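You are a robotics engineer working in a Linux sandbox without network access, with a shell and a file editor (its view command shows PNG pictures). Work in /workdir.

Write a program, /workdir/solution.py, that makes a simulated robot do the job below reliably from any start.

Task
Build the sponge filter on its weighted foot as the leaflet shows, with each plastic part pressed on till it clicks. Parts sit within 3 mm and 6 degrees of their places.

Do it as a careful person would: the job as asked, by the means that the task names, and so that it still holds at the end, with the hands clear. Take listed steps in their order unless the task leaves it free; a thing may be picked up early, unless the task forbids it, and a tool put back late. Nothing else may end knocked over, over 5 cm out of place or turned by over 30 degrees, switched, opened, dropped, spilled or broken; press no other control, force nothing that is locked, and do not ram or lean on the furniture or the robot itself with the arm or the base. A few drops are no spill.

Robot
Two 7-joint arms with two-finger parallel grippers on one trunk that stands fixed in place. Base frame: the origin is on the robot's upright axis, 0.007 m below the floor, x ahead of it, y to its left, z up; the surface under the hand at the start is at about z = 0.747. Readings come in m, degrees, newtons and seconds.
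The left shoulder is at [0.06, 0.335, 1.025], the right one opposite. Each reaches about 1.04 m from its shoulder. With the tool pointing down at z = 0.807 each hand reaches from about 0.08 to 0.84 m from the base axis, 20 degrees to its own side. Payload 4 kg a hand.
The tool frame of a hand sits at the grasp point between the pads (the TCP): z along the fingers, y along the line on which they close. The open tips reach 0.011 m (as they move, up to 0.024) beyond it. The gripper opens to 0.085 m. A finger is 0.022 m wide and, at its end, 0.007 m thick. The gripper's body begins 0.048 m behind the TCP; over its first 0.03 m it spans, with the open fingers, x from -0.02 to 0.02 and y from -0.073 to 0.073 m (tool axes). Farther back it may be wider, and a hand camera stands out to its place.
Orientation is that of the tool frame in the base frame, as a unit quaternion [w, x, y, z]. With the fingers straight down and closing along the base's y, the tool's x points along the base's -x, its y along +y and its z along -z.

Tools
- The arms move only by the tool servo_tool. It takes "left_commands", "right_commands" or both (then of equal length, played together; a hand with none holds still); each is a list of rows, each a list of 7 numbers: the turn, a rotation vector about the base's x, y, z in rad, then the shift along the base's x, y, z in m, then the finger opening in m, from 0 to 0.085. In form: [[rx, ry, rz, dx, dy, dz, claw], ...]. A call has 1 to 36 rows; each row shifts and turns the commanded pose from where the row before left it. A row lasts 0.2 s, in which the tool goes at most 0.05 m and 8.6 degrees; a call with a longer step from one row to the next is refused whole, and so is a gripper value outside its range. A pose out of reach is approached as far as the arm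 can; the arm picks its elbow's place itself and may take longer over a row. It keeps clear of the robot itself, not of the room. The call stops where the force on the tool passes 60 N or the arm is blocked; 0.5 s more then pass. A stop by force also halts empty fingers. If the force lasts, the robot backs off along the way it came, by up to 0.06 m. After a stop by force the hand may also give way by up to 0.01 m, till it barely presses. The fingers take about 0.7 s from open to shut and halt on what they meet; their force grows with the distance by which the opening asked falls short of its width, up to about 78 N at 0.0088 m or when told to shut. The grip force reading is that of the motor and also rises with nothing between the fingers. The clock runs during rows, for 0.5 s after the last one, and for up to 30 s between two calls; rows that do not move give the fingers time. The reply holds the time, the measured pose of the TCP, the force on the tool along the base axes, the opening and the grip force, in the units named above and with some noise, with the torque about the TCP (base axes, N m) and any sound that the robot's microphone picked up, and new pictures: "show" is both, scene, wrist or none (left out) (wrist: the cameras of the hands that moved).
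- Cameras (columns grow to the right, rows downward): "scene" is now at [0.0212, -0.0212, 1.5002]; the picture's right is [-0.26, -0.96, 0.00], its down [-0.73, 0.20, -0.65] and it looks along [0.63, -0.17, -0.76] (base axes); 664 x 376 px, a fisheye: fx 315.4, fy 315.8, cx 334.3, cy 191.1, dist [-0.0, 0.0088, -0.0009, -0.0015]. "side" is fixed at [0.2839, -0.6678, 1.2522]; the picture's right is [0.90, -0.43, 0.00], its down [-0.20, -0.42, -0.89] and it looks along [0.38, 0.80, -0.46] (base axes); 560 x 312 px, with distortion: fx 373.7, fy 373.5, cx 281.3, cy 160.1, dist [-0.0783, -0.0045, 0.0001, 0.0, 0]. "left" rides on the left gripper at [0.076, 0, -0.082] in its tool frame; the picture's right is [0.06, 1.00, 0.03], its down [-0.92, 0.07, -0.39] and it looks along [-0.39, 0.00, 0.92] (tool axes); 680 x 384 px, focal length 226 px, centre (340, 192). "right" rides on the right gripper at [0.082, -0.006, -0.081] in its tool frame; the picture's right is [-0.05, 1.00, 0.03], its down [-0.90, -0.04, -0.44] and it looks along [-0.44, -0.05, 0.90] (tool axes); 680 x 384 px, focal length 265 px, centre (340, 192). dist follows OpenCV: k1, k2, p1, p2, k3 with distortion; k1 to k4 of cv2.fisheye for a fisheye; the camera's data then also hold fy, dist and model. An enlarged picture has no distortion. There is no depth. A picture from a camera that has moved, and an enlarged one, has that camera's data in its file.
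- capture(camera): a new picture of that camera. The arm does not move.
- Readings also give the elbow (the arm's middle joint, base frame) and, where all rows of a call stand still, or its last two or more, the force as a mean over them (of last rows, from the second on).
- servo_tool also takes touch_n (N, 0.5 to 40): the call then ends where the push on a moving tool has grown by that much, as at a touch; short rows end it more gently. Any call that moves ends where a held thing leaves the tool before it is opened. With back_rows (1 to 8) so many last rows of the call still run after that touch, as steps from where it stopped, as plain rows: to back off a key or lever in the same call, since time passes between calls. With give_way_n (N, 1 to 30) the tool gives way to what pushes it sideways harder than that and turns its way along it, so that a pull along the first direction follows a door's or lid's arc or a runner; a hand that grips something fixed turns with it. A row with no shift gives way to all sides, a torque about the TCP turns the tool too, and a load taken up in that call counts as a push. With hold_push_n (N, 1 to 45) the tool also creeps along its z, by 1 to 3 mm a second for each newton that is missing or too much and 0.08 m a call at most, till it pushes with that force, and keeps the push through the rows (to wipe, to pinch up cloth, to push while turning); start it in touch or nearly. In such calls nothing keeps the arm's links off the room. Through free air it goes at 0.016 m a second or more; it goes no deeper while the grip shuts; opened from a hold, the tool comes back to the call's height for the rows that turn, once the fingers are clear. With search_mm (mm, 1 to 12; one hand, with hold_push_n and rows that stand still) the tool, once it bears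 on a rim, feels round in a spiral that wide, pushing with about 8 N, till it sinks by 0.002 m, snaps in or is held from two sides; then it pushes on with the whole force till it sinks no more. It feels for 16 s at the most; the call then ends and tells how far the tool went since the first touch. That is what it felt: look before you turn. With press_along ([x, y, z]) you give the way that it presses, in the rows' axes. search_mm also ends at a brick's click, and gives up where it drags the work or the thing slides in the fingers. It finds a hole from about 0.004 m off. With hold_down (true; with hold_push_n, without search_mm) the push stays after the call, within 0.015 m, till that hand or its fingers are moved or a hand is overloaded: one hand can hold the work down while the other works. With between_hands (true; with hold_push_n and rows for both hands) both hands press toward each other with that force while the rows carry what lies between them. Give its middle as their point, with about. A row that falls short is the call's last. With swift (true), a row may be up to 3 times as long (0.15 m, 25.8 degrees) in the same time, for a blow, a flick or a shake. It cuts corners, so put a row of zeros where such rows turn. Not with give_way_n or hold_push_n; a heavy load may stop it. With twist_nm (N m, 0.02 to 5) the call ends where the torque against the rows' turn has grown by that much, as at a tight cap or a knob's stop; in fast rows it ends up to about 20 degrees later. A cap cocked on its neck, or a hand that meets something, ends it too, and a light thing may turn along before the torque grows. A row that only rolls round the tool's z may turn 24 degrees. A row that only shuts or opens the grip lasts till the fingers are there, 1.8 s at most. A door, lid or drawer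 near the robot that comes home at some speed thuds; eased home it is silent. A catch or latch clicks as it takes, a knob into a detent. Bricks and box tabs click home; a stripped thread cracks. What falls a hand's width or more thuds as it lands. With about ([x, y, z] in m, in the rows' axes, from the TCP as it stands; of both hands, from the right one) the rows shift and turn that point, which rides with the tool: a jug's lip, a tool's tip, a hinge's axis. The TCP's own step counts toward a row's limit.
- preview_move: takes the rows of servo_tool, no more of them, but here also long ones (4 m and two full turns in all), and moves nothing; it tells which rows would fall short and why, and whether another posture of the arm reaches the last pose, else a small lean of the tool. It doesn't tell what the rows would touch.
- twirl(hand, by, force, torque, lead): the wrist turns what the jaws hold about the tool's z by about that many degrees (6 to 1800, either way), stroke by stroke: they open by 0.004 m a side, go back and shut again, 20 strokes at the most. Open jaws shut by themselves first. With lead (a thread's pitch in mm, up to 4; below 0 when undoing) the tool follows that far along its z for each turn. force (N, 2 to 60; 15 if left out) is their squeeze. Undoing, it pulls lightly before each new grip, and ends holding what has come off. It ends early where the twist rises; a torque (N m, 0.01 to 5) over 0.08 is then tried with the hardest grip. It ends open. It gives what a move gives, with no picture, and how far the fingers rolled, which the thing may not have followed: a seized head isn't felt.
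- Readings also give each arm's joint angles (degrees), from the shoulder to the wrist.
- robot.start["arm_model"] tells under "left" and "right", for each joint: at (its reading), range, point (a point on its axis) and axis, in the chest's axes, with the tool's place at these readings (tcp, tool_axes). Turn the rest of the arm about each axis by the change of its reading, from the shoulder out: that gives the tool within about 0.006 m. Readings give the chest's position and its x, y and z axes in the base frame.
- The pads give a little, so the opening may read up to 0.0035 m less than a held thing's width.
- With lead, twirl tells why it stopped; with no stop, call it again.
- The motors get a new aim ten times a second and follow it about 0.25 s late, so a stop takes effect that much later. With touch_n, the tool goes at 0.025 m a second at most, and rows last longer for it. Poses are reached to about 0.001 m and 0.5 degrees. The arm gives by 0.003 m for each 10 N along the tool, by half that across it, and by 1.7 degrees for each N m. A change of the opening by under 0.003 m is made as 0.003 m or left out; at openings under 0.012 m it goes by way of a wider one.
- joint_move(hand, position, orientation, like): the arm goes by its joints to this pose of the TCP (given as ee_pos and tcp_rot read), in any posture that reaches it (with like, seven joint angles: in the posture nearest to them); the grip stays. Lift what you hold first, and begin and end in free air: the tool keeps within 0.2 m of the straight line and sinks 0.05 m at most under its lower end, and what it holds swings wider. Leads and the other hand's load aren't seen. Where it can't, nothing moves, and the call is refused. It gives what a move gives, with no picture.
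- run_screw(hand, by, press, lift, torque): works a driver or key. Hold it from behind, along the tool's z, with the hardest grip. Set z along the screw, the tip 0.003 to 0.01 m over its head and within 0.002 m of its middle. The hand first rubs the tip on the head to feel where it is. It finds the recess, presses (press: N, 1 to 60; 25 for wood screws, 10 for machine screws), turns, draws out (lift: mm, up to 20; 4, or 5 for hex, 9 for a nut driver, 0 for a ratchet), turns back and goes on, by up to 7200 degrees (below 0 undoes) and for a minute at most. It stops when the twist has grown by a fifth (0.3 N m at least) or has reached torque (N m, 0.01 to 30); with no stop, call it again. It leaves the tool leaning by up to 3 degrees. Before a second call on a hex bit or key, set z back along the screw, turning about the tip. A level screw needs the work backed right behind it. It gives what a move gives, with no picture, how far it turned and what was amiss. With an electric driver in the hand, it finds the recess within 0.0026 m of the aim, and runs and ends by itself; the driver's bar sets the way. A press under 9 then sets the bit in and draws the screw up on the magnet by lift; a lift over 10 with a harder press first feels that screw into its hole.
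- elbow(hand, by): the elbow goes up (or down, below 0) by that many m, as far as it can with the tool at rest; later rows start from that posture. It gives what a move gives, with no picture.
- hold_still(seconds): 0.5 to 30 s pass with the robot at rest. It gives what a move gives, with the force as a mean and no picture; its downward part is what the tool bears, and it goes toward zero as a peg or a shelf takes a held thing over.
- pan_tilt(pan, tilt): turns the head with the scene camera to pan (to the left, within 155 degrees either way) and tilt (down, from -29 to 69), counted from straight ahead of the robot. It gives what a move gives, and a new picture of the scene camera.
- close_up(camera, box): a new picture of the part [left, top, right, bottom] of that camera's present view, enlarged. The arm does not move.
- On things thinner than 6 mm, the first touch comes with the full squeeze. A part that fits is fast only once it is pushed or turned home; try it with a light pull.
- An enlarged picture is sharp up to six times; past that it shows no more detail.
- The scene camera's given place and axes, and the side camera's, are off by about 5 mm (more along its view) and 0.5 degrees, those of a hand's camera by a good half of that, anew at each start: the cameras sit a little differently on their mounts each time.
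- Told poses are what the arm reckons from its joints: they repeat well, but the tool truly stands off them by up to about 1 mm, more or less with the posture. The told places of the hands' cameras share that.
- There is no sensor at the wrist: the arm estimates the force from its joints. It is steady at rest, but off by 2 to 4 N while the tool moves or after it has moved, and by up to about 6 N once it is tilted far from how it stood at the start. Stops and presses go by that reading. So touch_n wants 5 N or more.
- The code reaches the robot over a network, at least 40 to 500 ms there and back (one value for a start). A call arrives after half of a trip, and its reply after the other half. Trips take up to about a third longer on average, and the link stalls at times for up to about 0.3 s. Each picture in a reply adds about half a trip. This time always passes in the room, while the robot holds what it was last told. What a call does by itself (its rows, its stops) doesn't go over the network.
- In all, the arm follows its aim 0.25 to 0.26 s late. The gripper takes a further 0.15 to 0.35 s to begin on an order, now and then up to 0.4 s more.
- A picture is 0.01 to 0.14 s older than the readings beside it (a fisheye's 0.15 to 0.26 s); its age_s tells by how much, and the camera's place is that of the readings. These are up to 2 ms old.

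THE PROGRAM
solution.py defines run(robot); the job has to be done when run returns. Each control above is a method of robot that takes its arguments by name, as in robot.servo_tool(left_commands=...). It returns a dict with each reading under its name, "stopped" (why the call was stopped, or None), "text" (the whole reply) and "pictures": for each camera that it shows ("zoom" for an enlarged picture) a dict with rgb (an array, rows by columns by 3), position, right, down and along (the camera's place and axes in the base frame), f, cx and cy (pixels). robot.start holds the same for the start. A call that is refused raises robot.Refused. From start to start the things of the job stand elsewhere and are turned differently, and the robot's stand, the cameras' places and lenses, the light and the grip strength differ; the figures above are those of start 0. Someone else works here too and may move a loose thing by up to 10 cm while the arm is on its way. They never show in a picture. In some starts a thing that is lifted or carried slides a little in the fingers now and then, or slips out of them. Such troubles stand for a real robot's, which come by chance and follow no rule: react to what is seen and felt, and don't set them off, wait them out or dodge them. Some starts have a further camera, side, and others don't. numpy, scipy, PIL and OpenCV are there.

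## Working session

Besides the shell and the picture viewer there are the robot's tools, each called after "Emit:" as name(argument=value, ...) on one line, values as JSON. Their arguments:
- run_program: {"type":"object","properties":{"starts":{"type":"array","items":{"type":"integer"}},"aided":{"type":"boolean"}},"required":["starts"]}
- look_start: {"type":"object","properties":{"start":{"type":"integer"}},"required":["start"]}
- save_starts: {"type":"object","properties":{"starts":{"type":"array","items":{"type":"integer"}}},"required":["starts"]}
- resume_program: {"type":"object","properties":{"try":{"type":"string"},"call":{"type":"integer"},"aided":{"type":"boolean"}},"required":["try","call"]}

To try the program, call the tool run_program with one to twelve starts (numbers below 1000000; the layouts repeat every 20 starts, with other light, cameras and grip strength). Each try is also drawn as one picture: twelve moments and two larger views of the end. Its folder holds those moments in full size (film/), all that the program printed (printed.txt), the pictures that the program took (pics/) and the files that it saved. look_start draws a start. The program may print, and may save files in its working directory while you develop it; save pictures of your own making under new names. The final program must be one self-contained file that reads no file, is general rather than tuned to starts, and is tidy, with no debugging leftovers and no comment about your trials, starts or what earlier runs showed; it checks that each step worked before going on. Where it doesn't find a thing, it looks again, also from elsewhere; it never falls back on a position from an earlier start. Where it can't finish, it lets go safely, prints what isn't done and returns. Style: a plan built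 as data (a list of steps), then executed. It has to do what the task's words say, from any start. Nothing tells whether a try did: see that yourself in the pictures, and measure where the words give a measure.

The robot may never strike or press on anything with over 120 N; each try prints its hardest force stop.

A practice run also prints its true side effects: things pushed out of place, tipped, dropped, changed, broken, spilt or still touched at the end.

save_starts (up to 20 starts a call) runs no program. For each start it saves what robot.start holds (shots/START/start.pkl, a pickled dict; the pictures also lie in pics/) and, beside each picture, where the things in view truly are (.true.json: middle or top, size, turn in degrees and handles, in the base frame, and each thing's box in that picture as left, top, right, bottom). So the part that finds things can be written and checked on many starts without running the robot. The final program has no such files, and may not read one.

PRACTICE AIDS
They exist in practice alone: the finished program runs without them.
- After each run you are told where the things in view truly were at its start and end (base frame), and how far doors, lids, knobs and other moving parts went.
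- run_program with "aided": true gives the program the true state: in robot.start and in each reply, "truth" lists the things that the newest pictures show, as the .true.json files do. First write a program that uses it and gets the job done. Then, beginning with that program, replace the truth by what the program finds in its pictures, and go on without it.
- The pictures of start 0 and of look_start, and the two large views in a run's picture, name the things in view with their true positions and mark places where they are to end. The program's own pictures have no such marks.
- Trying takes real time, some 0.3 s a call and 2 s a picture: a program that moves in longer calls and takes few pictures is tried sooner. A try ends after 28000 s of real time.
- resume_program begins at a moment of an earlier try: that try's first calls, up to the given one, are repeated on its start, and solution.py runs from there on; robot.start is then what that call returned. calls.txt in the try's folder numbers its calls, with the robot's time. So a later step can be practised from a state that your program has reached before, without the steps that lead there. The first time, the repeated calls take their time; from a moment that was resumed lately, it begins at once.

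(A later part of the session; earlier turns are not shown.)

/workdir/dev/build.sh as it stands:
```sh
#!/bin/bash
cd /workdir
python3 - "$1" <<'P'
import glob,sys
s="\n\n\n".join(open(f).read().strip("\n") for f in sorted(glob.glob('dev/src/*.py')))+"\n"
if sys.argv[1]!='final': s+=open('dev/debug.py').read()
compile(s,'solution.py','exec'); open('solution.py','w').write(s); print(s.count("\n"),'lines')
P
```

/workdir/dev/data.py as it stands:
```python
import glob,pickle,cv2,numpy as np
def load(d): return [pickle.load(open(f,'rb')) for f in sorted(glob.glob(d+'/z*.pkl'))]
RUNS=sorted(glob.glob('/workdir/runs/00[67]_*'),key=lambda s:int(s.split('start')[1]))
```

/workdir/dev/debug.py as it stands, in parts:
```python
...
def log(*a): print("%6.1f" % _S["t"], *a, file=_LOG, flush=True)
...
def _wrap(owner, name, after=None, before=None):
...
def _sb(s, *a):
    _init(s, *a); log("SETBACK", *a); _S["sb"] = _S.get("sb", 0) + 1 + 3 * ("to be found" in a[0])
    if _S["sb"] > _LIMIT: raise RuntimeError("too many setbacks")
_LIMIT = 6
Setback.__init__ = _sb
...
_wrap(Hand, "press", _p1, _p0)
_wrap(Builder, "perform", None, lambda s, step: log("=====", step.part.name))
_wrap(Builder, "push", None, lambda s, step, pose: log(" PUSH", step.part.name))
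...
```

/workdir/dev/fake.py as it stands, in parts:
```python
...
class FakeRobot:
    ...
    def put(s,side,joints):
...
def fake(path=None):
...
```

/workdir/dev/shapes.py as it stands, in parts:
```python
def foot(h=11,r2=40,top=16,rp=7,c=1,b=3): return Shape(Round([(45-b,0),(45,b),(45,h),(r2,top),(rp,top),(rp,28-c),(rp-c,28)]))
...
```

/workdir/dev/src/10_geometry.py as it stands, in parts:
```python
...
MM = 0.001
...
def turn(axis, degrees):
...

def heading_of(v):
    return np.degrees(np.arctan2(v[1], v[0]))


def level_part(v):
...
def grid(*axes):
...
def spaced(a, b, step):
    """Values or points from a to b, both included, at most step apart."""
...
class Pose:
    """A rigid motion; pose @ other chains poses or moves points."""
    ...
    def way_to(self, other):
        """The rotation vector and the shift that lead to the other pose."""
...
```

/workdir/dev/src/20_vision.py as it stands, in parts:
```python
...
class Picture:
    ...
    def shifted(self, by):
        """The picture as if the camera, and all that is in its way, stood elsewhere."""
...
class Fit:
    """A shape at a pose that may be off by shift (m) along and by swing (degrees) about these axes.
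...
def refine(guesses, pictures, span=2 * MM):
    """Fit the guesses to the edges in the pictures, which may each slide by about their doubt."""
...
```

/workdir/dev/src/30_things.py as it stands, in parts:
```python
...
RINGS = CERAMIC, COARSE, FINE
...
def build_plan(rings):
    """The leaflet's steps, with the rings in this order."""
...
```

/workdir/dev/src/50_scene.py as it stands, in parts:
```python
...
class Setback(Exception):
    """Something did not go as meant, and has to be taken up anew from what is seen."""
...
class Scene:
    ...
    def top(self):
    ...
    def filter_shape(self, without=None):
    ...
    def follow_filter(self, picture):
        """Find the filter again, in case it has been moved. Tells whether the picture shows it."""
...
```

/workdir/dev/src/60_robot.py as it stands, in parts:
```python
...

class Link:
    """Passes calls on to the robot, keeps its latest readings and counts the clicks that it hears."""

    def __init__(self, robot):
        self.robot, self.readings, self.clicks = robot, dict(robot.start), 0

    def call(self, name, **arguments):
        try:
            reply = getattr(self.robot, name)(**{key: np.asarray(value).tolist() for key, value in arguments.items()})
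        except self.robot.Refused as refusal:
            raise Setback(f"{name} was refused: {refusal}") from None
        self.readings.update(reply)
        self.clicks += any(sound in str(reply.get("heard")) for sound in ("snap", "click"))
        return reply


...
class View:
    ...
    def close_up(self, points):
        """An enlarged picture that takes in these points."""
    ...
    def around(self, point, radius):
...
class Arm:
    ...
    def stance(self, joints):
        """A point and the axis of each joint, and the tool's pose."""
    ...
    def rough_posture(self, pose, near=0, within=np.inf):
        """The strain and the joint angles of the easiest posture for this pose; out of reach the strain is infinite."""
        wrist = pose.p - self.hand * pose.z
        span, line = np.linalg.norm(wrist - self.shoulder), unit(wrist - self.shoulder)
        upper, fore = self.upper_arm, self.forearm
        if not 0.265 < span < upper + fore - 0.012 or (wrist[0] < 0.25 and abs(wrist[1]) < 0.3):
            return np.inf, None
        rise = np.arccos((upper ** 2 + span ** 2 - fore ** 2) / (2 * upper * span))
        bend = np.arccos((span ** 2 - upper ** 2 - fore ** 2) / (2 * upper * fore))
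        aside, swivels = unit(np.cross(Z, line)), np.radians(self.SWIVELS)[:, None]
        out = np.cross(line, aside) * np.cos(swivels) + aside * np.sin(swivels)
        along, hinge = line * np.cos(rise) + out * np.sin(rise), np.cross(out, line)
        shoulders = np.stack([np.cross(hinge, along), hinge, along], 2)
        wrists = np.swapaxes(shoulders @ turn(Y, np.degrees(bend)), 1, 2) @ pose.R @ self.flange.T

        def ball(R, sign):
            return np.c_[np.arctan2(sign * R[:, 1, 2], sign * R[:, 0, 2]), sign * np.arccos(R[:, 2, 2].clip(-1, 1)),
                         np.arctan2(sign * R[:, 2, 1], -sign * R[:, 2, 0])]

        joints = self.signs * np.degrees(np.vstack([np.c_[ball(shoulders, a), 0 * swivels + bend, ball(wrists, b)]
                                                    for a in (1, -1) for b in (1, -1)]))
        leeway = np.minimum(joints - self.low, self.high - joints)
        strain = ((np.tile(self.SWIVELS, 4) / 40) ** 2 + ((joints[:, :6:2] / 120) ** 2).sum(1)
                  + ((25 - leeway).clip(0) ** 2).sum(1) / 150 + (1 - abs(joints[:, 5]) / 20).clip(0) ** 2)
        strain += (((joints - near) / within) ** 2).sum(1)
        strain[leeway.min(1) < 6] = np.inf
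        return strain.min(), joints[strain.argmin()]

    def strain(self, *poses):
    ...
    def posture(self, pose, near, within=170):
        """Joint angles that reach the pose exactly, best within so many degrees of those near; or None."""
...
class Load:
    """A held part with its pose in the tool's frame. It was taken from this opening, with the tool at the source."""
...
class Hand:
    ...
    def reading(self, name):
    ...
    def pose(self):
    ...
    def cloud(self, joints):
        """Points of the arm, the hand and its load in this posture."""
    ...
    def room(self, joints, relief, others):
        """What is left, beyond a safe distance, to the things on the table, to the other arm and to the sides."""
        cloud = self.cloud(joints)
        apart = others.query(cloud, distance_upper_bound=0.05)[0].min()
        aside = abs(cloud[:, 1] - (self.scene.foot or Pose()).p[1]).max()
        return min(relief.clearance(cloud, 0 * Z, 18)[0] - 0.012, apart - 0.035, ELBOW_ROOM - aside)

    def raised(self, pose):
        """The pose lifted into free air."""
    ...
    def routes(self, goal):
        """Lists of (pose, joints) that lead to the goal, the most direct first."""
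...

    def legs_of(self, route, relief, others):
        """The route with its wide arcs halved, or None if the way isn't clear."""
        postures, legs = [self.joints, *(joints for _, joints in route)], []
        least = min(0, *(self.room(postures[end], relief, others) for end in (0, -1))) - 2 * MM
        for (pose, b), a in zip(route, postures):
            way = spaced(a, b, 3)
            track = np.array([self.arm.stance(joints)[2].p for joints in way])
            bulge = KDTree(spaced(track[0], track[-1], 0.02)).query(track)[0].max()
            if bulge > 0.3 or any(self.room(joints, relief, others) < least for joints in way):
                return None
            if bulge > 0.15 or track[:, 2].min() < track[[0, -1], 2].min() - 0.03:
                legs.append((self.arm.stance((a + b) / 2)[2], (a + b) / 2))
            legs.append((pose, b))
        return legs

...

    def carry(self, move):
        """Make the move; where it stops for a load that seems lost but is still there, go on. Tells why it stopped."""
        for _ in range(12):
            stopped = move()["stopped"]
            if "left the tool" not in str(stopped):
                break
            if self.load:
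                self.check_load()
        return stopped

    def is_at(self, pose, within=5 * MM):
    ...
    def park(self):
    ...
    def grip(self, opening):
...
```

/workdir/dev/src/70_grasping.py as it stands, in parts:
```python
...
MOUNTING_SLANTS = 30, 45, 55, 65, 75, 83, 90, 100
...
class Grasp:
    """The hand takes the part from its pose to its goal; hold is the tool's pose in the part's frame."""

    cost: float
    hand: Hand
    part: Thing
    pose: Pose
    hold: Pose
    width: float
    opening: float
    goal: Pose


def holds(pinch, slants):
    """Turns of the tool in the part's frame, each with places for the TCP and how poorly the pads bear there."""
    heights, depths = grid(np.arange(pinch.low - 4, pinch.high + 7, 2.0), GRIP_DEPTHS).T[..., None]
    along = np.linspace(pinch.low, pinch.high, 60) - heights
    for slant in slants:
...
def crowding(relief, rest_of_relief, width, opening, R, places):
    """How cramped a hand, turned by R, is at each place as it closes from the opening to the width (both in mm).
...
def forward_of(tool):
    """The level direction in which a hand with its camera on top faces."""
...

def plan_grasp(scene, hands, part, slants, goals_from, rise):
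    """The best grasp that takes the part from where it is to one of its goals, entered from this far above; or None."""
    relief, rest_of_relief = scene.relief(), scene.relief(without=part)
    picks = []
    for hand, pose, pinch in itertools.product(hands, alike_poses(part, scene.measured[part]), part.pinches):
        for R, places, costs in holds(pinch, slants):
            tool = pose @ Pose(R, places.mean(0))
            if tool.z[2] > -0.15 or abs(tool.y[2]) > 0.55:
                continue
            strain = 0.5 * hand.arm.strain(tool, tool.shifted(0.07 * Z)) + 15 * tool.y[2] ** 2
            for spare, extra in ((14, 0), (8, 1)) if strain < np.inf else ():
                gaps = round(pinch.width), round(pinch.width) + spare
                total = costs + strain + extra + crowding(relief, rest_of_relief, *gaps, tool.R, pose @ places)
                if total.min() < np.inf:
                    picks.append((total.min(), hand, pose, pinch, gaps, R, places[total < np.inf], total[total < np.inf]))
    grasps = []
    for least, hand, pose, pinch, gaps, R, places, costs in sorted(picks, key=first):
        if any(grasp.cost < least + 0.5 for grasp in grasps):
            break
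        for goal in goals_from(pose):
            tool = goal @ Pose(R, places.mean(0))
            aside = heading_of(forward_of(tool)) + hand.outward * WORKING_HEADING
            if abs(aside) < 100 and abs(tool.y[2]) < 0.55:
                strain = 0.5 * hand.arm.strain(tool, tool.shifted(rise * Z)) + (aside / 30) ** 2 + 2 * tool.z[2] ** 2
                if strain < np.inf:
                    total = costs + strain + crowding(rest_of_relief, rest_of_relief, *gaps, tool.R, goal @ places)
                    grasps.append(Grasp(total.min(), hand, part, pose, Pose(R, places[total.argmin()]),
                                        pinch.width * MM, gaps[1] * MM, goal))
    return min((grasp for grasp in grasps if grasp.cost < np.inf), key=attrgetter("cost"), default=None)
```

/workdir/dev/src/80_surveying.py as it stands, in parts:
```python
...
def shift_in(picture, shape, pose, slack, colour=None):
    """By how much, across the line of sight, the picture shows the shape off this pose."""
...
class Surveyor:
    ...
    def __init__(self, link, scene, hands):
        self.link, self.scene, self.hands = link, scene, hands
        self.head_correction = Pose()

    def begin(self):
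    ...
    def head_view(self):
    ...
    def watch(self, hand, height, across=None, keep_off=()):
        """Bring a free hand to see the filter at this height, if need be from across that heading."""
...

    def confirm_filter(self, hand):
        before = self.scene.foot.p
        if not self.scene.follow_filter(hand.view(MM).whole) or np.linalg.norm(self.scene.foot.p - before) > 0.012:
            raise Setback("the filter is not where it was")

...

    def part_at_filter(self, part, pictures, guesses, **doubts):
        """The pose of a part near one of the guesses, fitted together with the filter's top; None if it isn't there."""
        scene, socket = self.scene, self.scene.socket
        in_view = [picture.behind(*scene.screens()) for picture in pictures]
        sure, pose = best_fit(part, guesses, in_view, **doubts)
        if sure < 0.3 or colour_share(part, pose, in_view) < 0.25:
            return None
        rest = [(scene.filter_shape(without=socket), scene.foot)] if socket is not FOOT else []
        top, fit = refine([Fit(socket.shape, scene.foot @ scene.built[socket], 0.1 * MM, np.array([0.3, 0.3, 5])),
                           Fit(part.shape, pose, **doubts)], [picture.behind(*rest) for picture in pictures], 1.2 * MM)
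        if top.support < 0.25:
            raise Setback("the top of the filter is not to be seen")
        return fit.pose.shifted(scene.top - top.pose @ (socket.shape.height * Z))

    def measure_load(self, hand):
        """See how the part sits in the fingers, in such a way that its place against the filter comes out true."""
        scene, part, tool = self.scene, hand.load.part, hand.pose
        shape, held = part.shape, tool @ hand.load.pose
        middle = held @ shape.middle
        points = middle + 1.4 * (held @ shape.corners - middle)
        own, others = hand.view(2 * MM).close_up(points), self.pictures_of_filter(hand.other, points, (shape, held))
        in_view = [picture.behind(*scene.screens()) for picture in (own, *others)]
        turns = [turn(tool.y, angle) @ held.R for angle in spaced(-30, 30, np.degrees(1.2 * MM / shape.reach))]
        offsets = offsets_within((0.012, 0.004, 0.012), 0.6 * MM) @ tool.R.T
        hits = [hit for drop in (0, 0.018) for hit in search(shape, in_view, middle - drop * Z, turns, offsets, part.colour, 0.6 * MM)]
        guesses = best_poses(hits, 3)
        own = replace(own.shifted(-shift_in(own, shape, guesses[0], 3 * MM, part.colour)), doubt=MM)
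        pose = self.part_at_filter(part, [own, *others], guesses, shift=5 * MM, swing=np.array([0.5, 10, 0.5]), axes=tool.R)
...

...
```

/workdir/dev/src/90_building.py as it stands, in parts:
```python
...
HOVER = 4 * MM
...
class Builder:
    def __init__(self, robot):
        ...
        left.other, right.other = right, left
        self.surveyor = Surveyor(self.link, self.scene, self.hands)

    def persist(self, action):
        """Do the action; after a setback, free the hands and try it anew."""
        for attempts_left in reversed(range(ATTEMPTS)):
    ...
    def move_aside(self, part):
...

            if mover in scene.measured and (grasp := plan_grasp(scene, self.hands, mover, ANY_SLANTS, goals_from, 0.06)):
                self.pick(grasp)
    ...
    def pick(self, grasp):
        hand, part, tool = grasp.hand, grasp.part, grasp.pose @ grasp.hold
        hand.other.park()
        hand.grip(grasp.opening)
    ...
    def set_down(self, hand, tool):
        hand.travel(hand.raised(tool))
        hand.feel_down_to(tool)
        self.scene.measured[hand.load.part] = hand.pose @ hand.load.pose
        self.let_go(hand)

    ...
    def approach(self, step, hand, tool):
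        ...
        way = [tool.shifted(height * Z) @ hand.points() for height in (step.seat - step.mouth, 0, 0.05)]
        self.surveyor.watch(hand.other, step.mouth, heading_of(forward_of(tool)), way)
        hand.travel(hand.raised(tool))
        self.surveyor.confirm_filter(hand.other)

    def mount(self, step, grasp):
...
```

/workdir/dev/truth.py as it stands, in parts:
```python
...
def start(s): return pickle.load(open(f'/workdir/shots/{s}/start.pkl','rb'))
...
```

View /workdir/v/a.png

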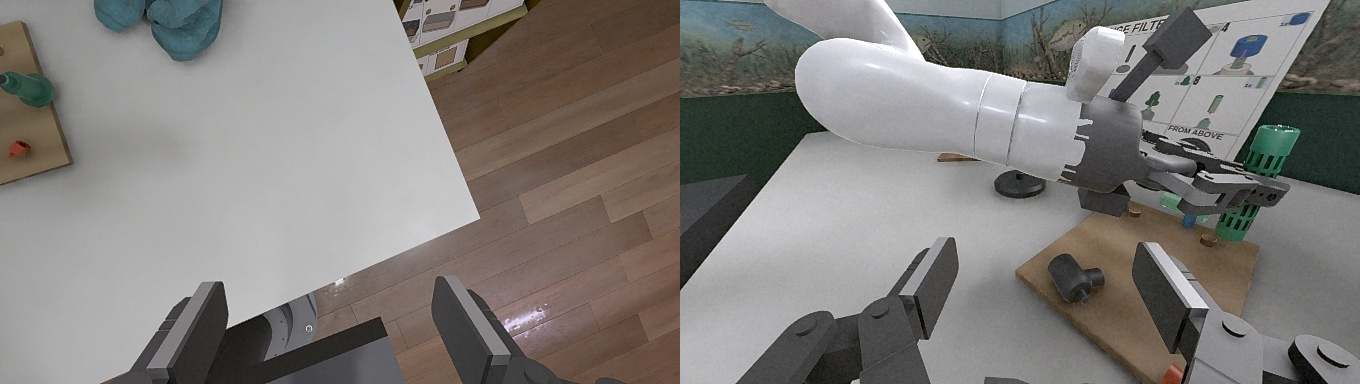

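View /workdir/v/b.png

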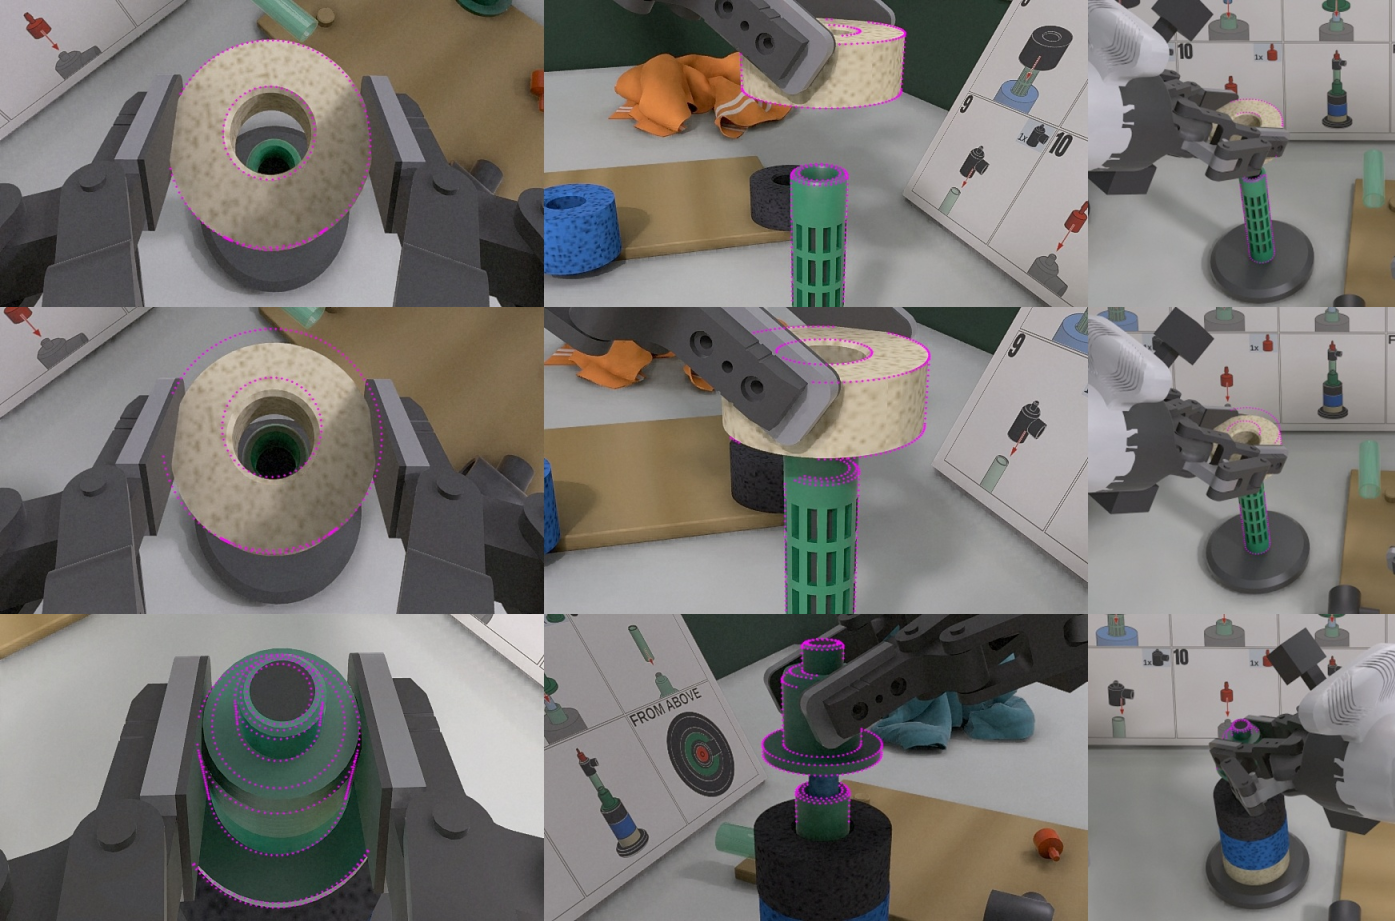

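```bash
cd /workdir && cat dev/dv.py | head -20; cat > /tmp/b.py <<'E'
exec(open('/workdir/dev/fake.py').read())
r,b,part=fake('/workdir/runs/017_start3/d014_scene.pkl'); sc=b.scene; step=build_plan(RINGS)[0]
seats = [sc.foot @ Pose(turn(Z, yaw), step.seat * Z) for yaw in range(0, 360, 10)]
g = plan_grasp(sc, b.hands, part, MOUNTING_SLANTS, lambda pose: seats, step.mouth - step.seat + 0.03)
h=g.hand; h.grip(g.opening); tool=g.pose@g.hold; up=h.raised(tool); print(tool.p/MM,up.p/MM,h.arm.strain(up), tool.x, sc.leaflet.p/MM)
# refusal
r,b,part=fake('/workdir/runs/017_start3/d026_scene.pkl'); sc=b.scene
g = plan_grasp(sc, b.hands, part, MOUNTING_SLANTS, lambda pose: seats, step.mouth - step.seat + 0.03)
def test(b,r,g,a,o,mouth):
    h=g.hand; sc=b.scene; h.grip(g.width); h.load=Load(g.part,g.hold.inverse,0,0,None)
    b.link.readings.update(r.put(h.side,a)); b.link.readings.update(r.put(h.other.side,o))
    over=Pose(g.goal.R, sc.foot.p+(mouth+HOVER)*Z)@g.hold; goal=h.raised(over); j=h.arm.posture(goal,h.joints); print(goal.p/MM,j)
    T=KDTree(h.other.cloud(h.other.joints))
    for q in np.linspace(a,j,8): print(q.round(), h.arm.stance(q)[2].p/MM, '%.0f'%(T.query(h.cloud(q))[0].min()/MM))
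test(b,r,g,[7,33,-19,114,10,-20,2],[-17,66,6,92,97,-82,-22],0.028)
r,b,part=fake('/workdir/runs/017_start7/d037_scene.pkl'); sc=b.scene; step=build_plan(RINGS)[1]
seats = [sc.foot @ Pose(turn(Z, yaw), step.seat * Z) for yaw in range(0, 360, 10)]
g = plan_grasp(sc, b.hands, part, MOUNTING_SLANTS, lambda pose: seats, step.mouth - step.seat + 0.03)
test(b,r,g,[31,31,-9,129,98,55,-154],[9,66,0,96,63,-77,-16],0.116)
E
OMP_NUM_THREADS=1 python3 /tmp/b.py
```

```text
import sys,glob,pickle,time; sys.path.insert(0,'/workdir/dev')
for f in sorted(glob.glob('/workdir/dev/src/*.py')): exec(compile(open(f).read(),f,'exec'))
from data import *; from mont import mont
np.set_printoptions(precision=2,suppress=True,linewidth=200)
def pic(p,fix=None,white=None):
    cam=Pose(Rotation.from_matrix(np.c_[p['right'],p['down'],p['along']]).as_matrix(),p['position'])
    if fix is not None:
        T=Pose(p['tcp'][1],p['tcp'][0]); cam=T@fix@T.inverse@cam
    return Picture((p['rgb']/(150. if white is None else white)).astype('f'),cam,p['f'],np.array((p['cx']-.5,p['cy']-.5)),fisheye=p.get('dist') if p.get('model')=='fisheye' else None)
def draw(P,items,k=2,half=None,step=None,gain=150,gam=0.7):
    im=cv2.resize((255*np.clip(P.image*gain/255,0,1)**gam).astype('uint8')[...,::-1],None,fx=k,fy=k,interpolation=cv2.INTER_CUBIC if k>=1 else cv2.INTER_AREA)
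    for s,pose in items:
        _,px,_=P.outline(s,pose,step or 5/k/P.scale(pose@s.middle))
        for u in px: cv2.circle(im,tuple(np.round(((u+.5)*k-.5)*16).astype(int)),10,(255,0,255),-1,cv2.LINE_AA,4)
    if half:
        s,pose=items[0]; c=P.project(pose@s.middle)*k
        im=cv2.getRectSubPix(im,(2*half,2*half),tuple(map(float,c)))
    return im
import os
if os.path.exists('/workdir/v/a.png'): os.remove('/workdir/v/a.png')
[ 800.7 -130.4  770.3] [ 800.7 -130.4  812. ] inf [0.9 0.4 0.2] [859.4  85.6 740.9]
[630.5  40.2 891.6] [ 13.4  75.2 -18.  111.   23.9 -98.2  18.4]
[  7.  33. -19. 114.  10. -20.   2.] [640.1 -45.7 950.3] 242
[  8.  39. -19. 114.  12. -31.   4.] [657.4 -21.1 939.3] 217
[  9.  45. -19. 113.  14. -42.   7.] [667.7   1.1 929.2] 195
[ 10.  51. -19. 113.  16. -54.   9.] [671.4  19.8 920.1] 174
[ 11.  57. -18. 112.  18. -65.  11.] [668.9  34.  912. ] 156
[ 12.  63. -18. 112.  20. -76.  14.] [660.9  42.6 904.8] 142
[ 13.  69. -18. 111.  22. -87.  16.] [647.8  44.9 898.1] 133
[ 13.  75. -18. 111.  24. -98.  18.] [630.5  40.2 891.6] 131
[697.9 171.1 916.7] [ -2.5  40.2   0.2 103.2  80.6 -38.  -46. ]
[  31.   31.   -9.  129.   98.   55. -154.] [536.8 258.1 918.8] 145
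[  26.   32.   -8.  125.   96.   42. -139.] [543.3 249.6 872.2] 130
[  21.   34.   -6.  122.   93.   28. -123.] [554.  232.3 839.4] 110
[  17.   35.   -5.  118.   91.   15. -108.] [571.7 210.4 822.4] 90
[ 12.  36.  -4. 114.  88.   2. -92.] [597.1 188.8 822.2] 71
[  7.  38.  -2. 111.  86. -11. -77.] [629.  172.4 838.8] 58
[  2.  39.  -1. 107.  83. -25. -61.] [664.1 165.6 871. ] 65
[ -3.  40.   0. 103.  81. -38. -46.] [697.9 171.1 916.7] 96
```

```bash
cd /workdir && tail -12 runs/017_start3/calls.txt; cat > /tmp/p1.py <<'E'
np.set_printoptions(precision=1, suppress=True, linewidth=200)
def run(robot):
    for k,v in KEEP.items(): robot.start[k]=v
    b=Builder(robot); h=b.hands[1]; print(h.arm.low,h.arm.high,h.joints)
    def jm(j,like=True):
        j=np.array(j,float); pose=h.arm.stance(j)[2]
        try:
            r=b.link.call("joint_move",hand='right',position=pose.p,orientation=np.roll(Rotation.from_matrix(pose.R).as_quat(), 1),**(dict(like=j) if like else {})); print(j,pose.p/MM,'ok',h.joints,r['stopped']); return True
        except Setback as e:
            print(j,pose.p/MM,e); w=h.pose.way_to(pose)
            print('   ',robot.preview_move(right_commands=[[*(w/4),0.017]]*4)['text'][:400])
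    if not jm([13.4,75.2,-18,111,23.9,-98.2,18.4]): jm([13.4,75.2,-18,111,23.9,-98.2,18.4],False)
    for j6 in (-70,-85,-95,-105,-112): jm([0,60,0,100,0,j6,0])
    for j6 in (-70,-90,-105): jm([0,70,0,111,0,j6,0])
E
python3 dev/probe_head.py 3 /tmp/p1.py
```

```text
167 326.1 s servo_tool
168 327.3 s servo_tool
169 327.4 s capture
170 331.3 s joint_move
171 335.7 s joint_move
172 339.8 s joint_move
173 339.9 s capture
174 345.8 s joint_move
175 347.2 s servo_tool
176 347.4 s capture
177 348.8 s servo_tool
178 349.0 s capture
```

Emit:
resume_program(try="017_start3", call=174)

```text
start 3: the program ran to its end; ended at 362 s after 12 calls; force stops 0; side effects: none; picture: runs/018_start3/film.png
truly, at the start (base frame, m): weighted filter foot middle [0.64, 0.048, 0.755], turned -63.0 degrees; ceramic ring middle [0.602, 0.332, 0.76], turned 56.0 degrees; coarse sponge middle [0.798, 0.229, 0.768], turned -42.0 degrees; fine sponge middle [0.668, 0.274, 0.764], turned 89.0 degrees; air stone middle [0.621, -0.06, 0.765], turned -26.0 degrees; slotted core middle [0.715, -0.168, 0.8], turned -81.0 degrees; sponge cap middle [0.674, -0.086, 0.771], turned -67.0 degrees; lift tube middle [0.585, -0.234, 0.751], turned 111.0 degrees; outlet spout middle [0.592, -0.111, 0.762], turned 139.0 degrees; air inlet middle [0.776, -0.088, 0.749], turned -115.0 degrees; tube board middle [0.638, -0.133, 0.75], turned -97.0 degrees; sponge board middle [0.696, 0.277, 0.746], turned -85.0 degrees
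truly, at the end (base frame, m): weighted filter foot middle [0.64, 0.048, 0.755], turned -63.0 degrees; ceramic ring middle [0.602, 0.332, 0.76], turned 56.0 degrees; coarse sponge middle [0.798, 0.229, 0.768], turned -42.0 degrees; fine sponge middle [0.743, 0.271, 0.764], turned 86.0 degrees; air stone middle [0.621, -0.06, 0.765], turned -26.0 degrees; slotted core middle [0.767, -0.135, 0.758], turned -56.0 degrees; sponge cap middle [0.674, -0.086, 0.771], turned -67.0 degrees; lift tube middle [0.585, -0.234, 0.751], turned 111.0 degrees; outlet spout middle [0.592, -0.111, 0.762], turned 139.0 degrees; air inlet middle [0.776, -0.088, 0.749], turned -115.0 degrees; sponge board middle [0.696, 0.277, 0.746], turned -85.0 degrees; teal t-shirt middle [0.729, -0.433, 0.777], its own corners (two of the hem, then the upper outer ends) [[0.75, -0.494, 0.743], [0.706, -0.441, 0.743], [0.738, -0.323, 0.743], [0.769, -0.411, 0.742]], the middle of its top edge [0.752, -0.417, 0.817], 17% lying open; tube board middle [0.638, -0.133, 0.75], turned -97.0 degrees; sponge filter leaflet middle [0.952, 0.082, 0.874], turned -92.0 degrees; orange towel middle [0.785, 0.546, 0.762], its own corners [[0.692, 0.56, 0.742], [0.73, 0.468, 0.742], [0.795, 0.426, 0.744], [0.88, 0.616, 0.742]], 23% lying open
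[-175. -126. -175.    2. -175. -117. -175.] [175. 126. 175. 145. 175. 117. 175.] [  6.9  33.6 -19.5 114.4   9.  -20.    3.2]
[ 13.4  75.2 -18.  111.   23.9 -98.2  18.4] [630.6  39.6 891.1] joint_move was refused: it found no way there; nothing moved
    every row is in reach
[ 13.4  75.2 -18.  111.   23.9 -98.2  18.4] [630.6  39.6 891.1] joint_move was refused: it found no way there; nothing moved
    every row is in reach
[  0.  60.   0. 100.   0. -70.   0.] [ 841.4 -329.   939.8] ok [ -0.2  60.1  -0.1 100.1   0.1 -70.2   0.2] None
[  0.  60.   0. 100.   0. -85.   0.] [ 830.8 -329.  1019.9] ok [ -0.1  60.   -0.1 100.1   0.  -85.1   0.2] None
[  0.  60.   0. 100.   0. -95.   0.] [ 812.3 -329.  1070.6] ok [ -0.1  59.8  -0.1 100.1   0.  -94.7   0.1] None
[   0.   60.    0.  100.    0. -105.    0.] [ 785.3 -329.  1117.4] ok [  -0.1   59.7   -0.1  100.3    0.  -104.8    0.1] None
[   0.   60.    0.  100.    0. -112.    0.] [ 761.8 -329.  1146.9] ok [  -0.1   59.9   -0.1  100.1    0.  -111.9    0.1] None
[  0.  70.   0. 111.   0. -70.   0.] [ 738.9 -329.   743.6] ok [ -0.1  67.5  -0.1 110.7  -0.1 -67.    0.1] None
[  0.  70.   0. 111.   0. -90.   0.] [ 759.3 -329.   849.1] ok [  0.   69.9  -0.1 111.   -0.2 -89.8   0. ] None
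[   0.   70.    0.  111.    0. -105.    0.] [ 750.2 -329.   929.4] ok [   0.    69.8   -0.1  111.3   -0.2 -104.8   -0.1] None
```

```bash
cd /workdir && cat > /tmp/p1.py <<'E'
np.set_printoptions(precision=1, suppress=True, linewidth=200)
def run(robot):
    for k,v in KEEP.items(): robot.start[k]=v
    b=Builder(robot); h=b.hands[1]
    def jm(j,h=h):
        j=np.array(j,float); pose=h.arm.stance(j)[2]
        try:
            r=b.link.call("joint_move",hand=h.side,position=pose.p,orientation=np.roll(Rotation.from_matrix(pose.R).as_quat(), 1),like=j); print(j,pose.p/MM,'ok',h.arm.stance(j)[0][5]/MM,r['stopped']); return True
        except Setback as e:
            print(j,pose.p/MM,'REFUSED',h.arm.stance(j)[0][5]/MM)
    a=h.joints; g=np.array([13.4,75.2,-18,111,23.9,-98.2,18.4])
    for f in (.5,.7,.8,.9,1):
        if not jm(a+f*(g-a)): break
    robot.capture(camera='scene')
    jm([-19,-12,1,120,0,52,0],b.hands[0]); jm(g)
    robot.capture(camera='scene')
E
python3 dev/probe_head.py 3 /tmp/p1.py
```

```text
(no output)
```

Emit:
resume_program(try="017_start3", call=174)

```text
start 3: the program ran to its end; ended at 364 s after 9 calls; force stops 0; side effects: none; picture: runs/019_start3/film.png
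truly, at the start (base frame, m): weighted filter foot middle [0.64, 0.048, 0.755], turned -63.0 degrees; ceramic ring middle [0.602, 0.332, 0.76], turned 56.0 degrees; coarse sponge middle [0.798, 0.229, 0.768], turned -42.0 degrees; fine sponge middle [0.668, 0.274, 0.764], turned 89.0 degrees; air stone middle [0.621, -0.06, 0.765], turned -26.0 degrees; slotted core middle [0.715, -0.168, 0.8], turned -81.0 degrees; sponge cap middle [0.674, -0.086, 0.771], turned -67.0 degrees; lift tube middle [0.585, -0.234, 0.751], turned 111.0 degrees; outlet spout middle [0.592, -0.111, 0.762], turned 139.0 degrees; air inlet middle [0.776, -0.088, 0.749], turned -115.0 degrees; tube board middle [0.638, -0.133, 0.75], turned -97.0 degrees; sponge board middle [0.696, 0.277, 0.746], turned -85.0 degrees
truly, at the end (base frame, m): weighted filter foot middle [0.64, 0.048, 0.755], turned -63.0 degrees; ceramic ring middle [0.602, 0.332, 0.76], turned 56.0 degrees; coarse sponge middle [0.798, 0.229, 0.768], turned -42.0 degrees; fine sponge middle [0.743, 0.271, 0.764], turned 86.0 degrees; air stone middle [0.621, -0.06, 0.765], turned -26.0 degrees; slotted core middle [0.767, -0.135, 0.758], turned -56.0 degrees; sponge cap middle [0.674, -0.086, 0.771], turned -67.0 degrees; lift tube middle [0.585, -0.234, 0.751], turned 111.0 degrees; outlet spout middle [0.592, -0.111, 0.762], turned 139.0 degrees; air inlet middle [0.776, -0.088, 0.749], turned -115.0 degrees; tube board middle [0.638, -0.133, 0.75], turned -97.0 degrees; sponge board middle [0.696, 0.277, 0.746], turned -85.0 degrees; sponge filter leaflet middle [0.952, 0.082, 0.874], turned -92.0 degrees
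[ 10.2  54.4 -18.8 112.7  16.4 -59.1  10.8] [669.7  26.5 911.4] ok [ 438.1 -167.3  979.2] None
[ 11.4  62.7 -18.4 112.   19.4 -74.7  13.8] [661.5  40.9 902.6] ok [ 427.8 -161.1  921.6] None
[ 12.1  66.9 -18.3 111.7  20.9 -82.6  15.4] [653.5  43.7 898.6] ok [ 419.5 -158.8  893.1] None
[ 12.8  71.  -18.1 111.3  22.4 -90.4  16.9] [643.1  43.4 894.9] ok [ 409.2 -157.1  865. ] None
[ 13.4  75.2 -18.  111.   23.9 -98.2  18.4] [630.6  39.6 891.1] ok [ 397.  -156.1  837.5] None
[-19. -12.   1. 120.   0.  52.   0.] [ 359.   437.3 1048.3] ok [ 259.2  402.3 1339.2] None
[ 13.4  75.2 -18.  111.   23.9 -98.2  18.4] [630.6  39.6 891.1] ok [ 397.  -156.1  837.5] None
```

```bash
cd /workdir && cat > /tmp/e.py <<'E'
import sys; sys.path.insert(0,'/workdir/dev'); from ed import *
sub(90,'''        self.surveyor.watch(hand.other, step.mouth, heading_of(forward_of(tool)), way)
        hand.travel(hand.raised(tool))
        self.surveyor.confirm_filter(hand.other)
''','''        hand.travel(hand.raised(tool))
        self.surveyor.watch(hand.other, step.mouth, heading_of(forward_of(tool)), way)
        hand.travel(hand.raised(tool))
''')
cut(80,'    def confirm_filter(self, hand):','    def part_at_filter','''    def confirm_filter(self, watcher):
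        """See that the filter stands where it did, and note by how much the watcher and the head see it off that place."""
        scene, view = self.scene, watcher.view(0.01 * MM)
        before, shape = scene.foot.p, scene.filter_shape()
        if not scene.follow_filter(replace(view.whole, doubt=MM)) or np.linalg.norm(scene.foot.p - before) > 0.012:
            raise Setback("the filter is not where it was")
        self.offsets = []
        for view in (view, self.head_view()):
            picture = replace(view.around(scene.foot @ shape.middle, shape.reach + 0.015), doubt=0.01 * MM)
            rough = scene.foot.shifted(shift_in(picture, shape, scene.foot, 0.01))
            self.offsets.append(refine([Fit(shape, rough, MM, 0.01)], [picture])[0].pose.p - scene.foot.p)

    def pictures_of_filter(self, watcher, points):
        """Close-ups of these points from the watching hand and from the head, brought to agree with the filter's place."""
        points = np.vstack([points, self.scene.top + grid((-0.03, 0.03), (-0.03, 0.03), (-0.035, 0))])
        pictures = [view.close_up(points) for view in (watcher.view(0.7 * MM), self.head_view())]
        return [replace(picture, camera=picture.camera.shifted(-offset)) for picture, offset in zip(pictures, self.offsets)]

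''')
sub(80,'''        if top.support < 0.25:
            raise Setback("the top of the filter is not to be seen")
''','')
sub(80,'self.pictures_of_filter(hand.other, points, (shape, held))','self.pictures_of_filter(hand.other, points)')
sub(80,'        self.head_correction = Pose()\n','        self.head_correction, self.offsets = Pose(), []\n')
cut(60,'    def legs_of(self','    def carry(self','''    def is_clear(self, route, relief, others):
        """Whether there is room all along the route, and the more of it the farther it is from its ends."""
        postures = [self.joints, *(joints for _, joints in route)]
        ends = np.array([self.pose.p, route[-1][0].p])
        tight = np.minimum(0, [self.room(postures[end], relief, others) for end in (0, -1)]) - 2 * MM
        for a, b in zip(postures, postures[1:]):
            way = spaced(a, b, 3)
            track = np.array([self.arm.stance(joints)[2].p for joints in way])
            bulge = KDTree(spaced(track[0], track[-1], 0.02)).query(track)[0].max()
            needs = (tight + np.linalg.norm(level_part(track[:, None] - ends), axis=2) / 4).min(1).clip(max=0.025)
            if bulge > 0.3 or any(self.room(joints, relief, others) < need for joints, need in zip(way, needs)):
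                return False
        return True

    def travel(self, goal):
        """Go by the joints, over stations if the direct way isn't clear. The other hand makes way if need be."""
        if self.is_at(goal):
            return
        relief, others = self.scene.relief(), KDTree(self.other.cloud(self.other.joints))
        for route in self.routes(goal):
            if self.is_clear(route, relief, others):
                for pose, joints in route:
                    self.swing(pose, joints)
                return
        if self.other.load or self.other.is_at(self.other.rest) or goal is self.rest:
            raise Setback(f"the {self.side} hand finds no clear way")
        self.other.park()
        self.travel(goal)

    def swing(self, pose, joints, halvings=3):
        """Turn all joints evenly to this posture; an arc that is too wide for one move is made in halves."""
        def move():
            return self.link.call("joint_move", hand=self.side, position=pose.p, like=joints,
                                  orientation=np.roll(Rotation.from_matrix(pose.R).as_quat(), 1))

        halfway = (self.joints + joints) / 2
        middle = self.arm.stance(halfway)[2]
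        sag = middle.p - (self.pose.p + pose.p) / 2
        if not halvings or (np.linalg.norm(sag) < 0.15 and sag[2] > -0.03):
            with suppress(*[Refusal] * bool(halvings)):
                stopped = self.carry(move)
                if not self.is_at(pose):
                    raise Setback(f"the {self.side} arm fell short: {stopped}")
                return
        self.swing(middle, halfway, halvings - 1)
        self.swing(pose, joints, halvings - 1)

''')
cut(60,'        halfway = (self.joints + joints) / 2\n','    def carry(self','''        halfway = (self.joints + joints) / 2
        middle = self.arm.stance(halfway)[2]
        sag = middle.p - (self.pose.p + pose.p) / 2
        if np.linalg.norm(sag) < 0.15 and sag[2] > -0.035:
            with suppress(Refusal):
                stopped = self.carry(move)
                if not self.is_at(pose):
                    raise Setback(f"the {self.side} arm fell short: {stopped}")
                return
        if not halvings:
            raise Setback(f"the {self.side} arm does not go that way")
        self.swing(middle, halfway, halvings - 1)
        self.swing(pose, joints, halvings - 1)

''')
sub(60,'raise Setback(f"{name} was refused: {refusal}") from None','raise Refusal(f"{name} was refused: {refusal}") from None')
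sub(60,'class Link:\n','class Refusal(Setback):\n    """The robot did not take a call."""\n\n\nclass Link:\n')
sub(60,'distance_upper_bound=0.05','distance_upper_bound=0.07')
sub(60,'''        strain += (((joints - near) / within) ** 2).sum(1)
''','''        strain += (((joints - near) / within) ** 2).sum(1) + max(2 - np.degrees(bend) / 25, 0) ** 2
''')
sub(70,'''def plan_grasp(scene, hands, part, slants, goals_from, rise):
    """The best grasp that takes the part from where it is to one of its goals, entered from this far above; or None."""
''','''def plan_grasp(scene, hands, part, slants, goals_from, rise, tried):
    """The best grasp that takes the part from where it is to one of its goals, entered from this far above; or None.

    Grasps like those that were tried on it before count as worse.
    """
''')
sub(70,'''+ 15 * tool.y[2] ** 2
''','''+ 15 * tool.y[2] ** 2
            strain += sum(grasp.part is part and grasp.hand is hand and turn_between(grasp.tool, tool) < 35 for grasp in tried) ** 2
''')
sub(70,'''    goal: Pose

''','''    goal: Pose

    @property
    def tool(self):
        return self.pose @ self.hold

''')
cut(70,'                strain = 0.5 * hand.arm.strain(tool, tool.shifted(rise','    return min((grasp','''                strain = (0.5 * hand.arm.strain(tool, tool.shifted(rise * Z)) + (aside / 30) ** 2 + 2 * tool.z[2] ** 2
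                          + (turn_between(pose, goal) / 150) ** 2)
                if strain < np.inf:
                    total = costs + strain + crowding(rest_of_relief, rest_of_relief, *gaps, tool.R, goal @ places)
                    grasp = Grasp(total.min(), hand, part, pose, Pose(R, places[total.argmin()]),
                                  pinch.width * MM, gaps[1] * MM, goal)
                    if grasp.cost + hand.arm.strain(grasp.tool, grasp.tool.shifted(0.07 * Z), goal @ grasp.hold) < np.inf:
                        grasps.append(grasp)
''')
sub(70,'min((grasp for grasp in grasps if grasp.cost < np.inf), key','min(grasps, key')
sub(10,'def heading_of(v):','def turn_between(a, b):\n    return np.degrees(np.arccos(np.clip(((a.R * b.R).sum() - 1) / 2, -1, 1)))\n\n\ndef heading_of(v):')
sub(90,'lambda pose: seats, step.mouth - step.seat + 0.03)','lambda pose: seats,\n                               step.mouth - step.seat + 0.03, self.tried)')
sub(90,'goals_from, 0.06)','goals_from, 0.06, self.tried)')
sub(90,'''grasp.hand, grasp.part, grasp.pose @ grasp.hold
''','''grasp.hand, grasp.part, grasp.tool
        self.tried.append(grasp)
''')
sub(90,'''self.scene, self.hands)

''','''self.scene, self.hands)
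        self.tried = []

''')
d='/workdir/dev/debug.py'
sub(d,'_wrap(Builder, "perform"','_wrap(Hand, "check_load", None, lambda s: log(" check gap %.1f of %.1f asked %.1f F %.0f" % (s.reading("finger_gap") / MM, s.load.width / MM, s.opening / MM, s.reading("gripper_force"))))\n_wrap(Surveyor, "confirm_filter", lambda r, s, w: log(" offsets", *(o / MM for o in s.offsets)))\n_wrap(Builder, "perform"')
sub(d,'_S.get("sb", 0) + 1 + 3','_S.get("sb", 0) + ("refused" not in a[0]) + 3')
sub(d,'_LIMIT = 6','_LIMIT = 10')
E
python3 /tmp/e.py && dev/build.sh && sed -i 's/+ 0.03)$/+ 0.03, [])/' /tmp/b.py && OMP_NUM_THREADS=1 python3 /tmp/b.py | head -3; cat /tmp/a.py
```

```text
2044 lines
[ 798.4 -126.5  772.7] [ 798.4 -126.5  817.4] 0.9769080460652564 [0.9 0.4 0.1] [859.4  85.6 740.9]
[629.8  38.  893.3] [ 12.8  73.8 -13.6 110.1  29.9 -96.7  13.2]
[  7.  33. -19. 114.  10. -20.   2.] [640.1 -45.7 950.3] 242
exec(open('/workdir/dev/fake.py').read())
PP=pickle.load(open('/workdir/dev/poses.pkl','rb'))
for d in RUNS[int(sys.argv[1])::2]:
    T=load(d)[-1]['truth']; r,b,_=fake(); sc=b.scene; sc.level=T['weighted filter foot']['foot_top_z'][0]; sc.bare[:,2]=sc.level
    sc.foot=Pose(p=np.array(T['weighted filter foot']['centre'])-.014*Z)
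    for B,n in zip(BOARDS,('tube board','sponge board')): sc.measured[B]=Pose(turn(Z,T[n]['yaw']),[*T[n]['centre'][:2],sc.level])
    sc.pegs={0:[sc.measured[BOARDS[0]]]}
    q=T['sponge filter leaflet']; sc.leaflet=Pose(turn(Z,q['yaw'])@turn(X,-28),[*(np.array(q['centre'])-turn(Z,q['yaw'])[:,1]*.0965)[:2],sc.level])
    for n,th in NAMES.items():
        if th is FOOT: continue
        pose=Pose(*PP[n,d][:2]); pose=th.shape.centred(pose.R,np.array(T[n]['centre'])) if th is not SPOUT else pose; lowest=(pose@th.shape.corners)[:,2].min(); gap=min(lowest-sc.level,lowest-sc.level-.009,key=abs); sc.measured[th]=pose.shifted(-gap*Z)
    line=d[-7:]; t0=time.time()
    for step in build_plan(RINGS):
        part=step.part; seats=[sc.foot@Pose(turn(Z,yaw),step.seat*Z) for yaw in range(0,360,10)]
        g=plan_grasp(sc,b.hands,part,MOUNTING_SLANTS,lambda p:seats,step.mouth-step.seat+.03)
        if g is None: line+=' | NONE '+part.name
        else:
            t,u=g.pose@g.hold,g.goal@g.hold; line+=' |%s %.0f %d>%d/%d'%(g.hand.side[0],g.cost,angle_between(t.z,-Z),round(angle_between(u.z,-Z)),heading_of(forward_of(u)))
        sc.add(step,Pose(g.goal.R if g else None))
    print(line,'%.0fs'%(time.time()-t0),flush=True)
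```

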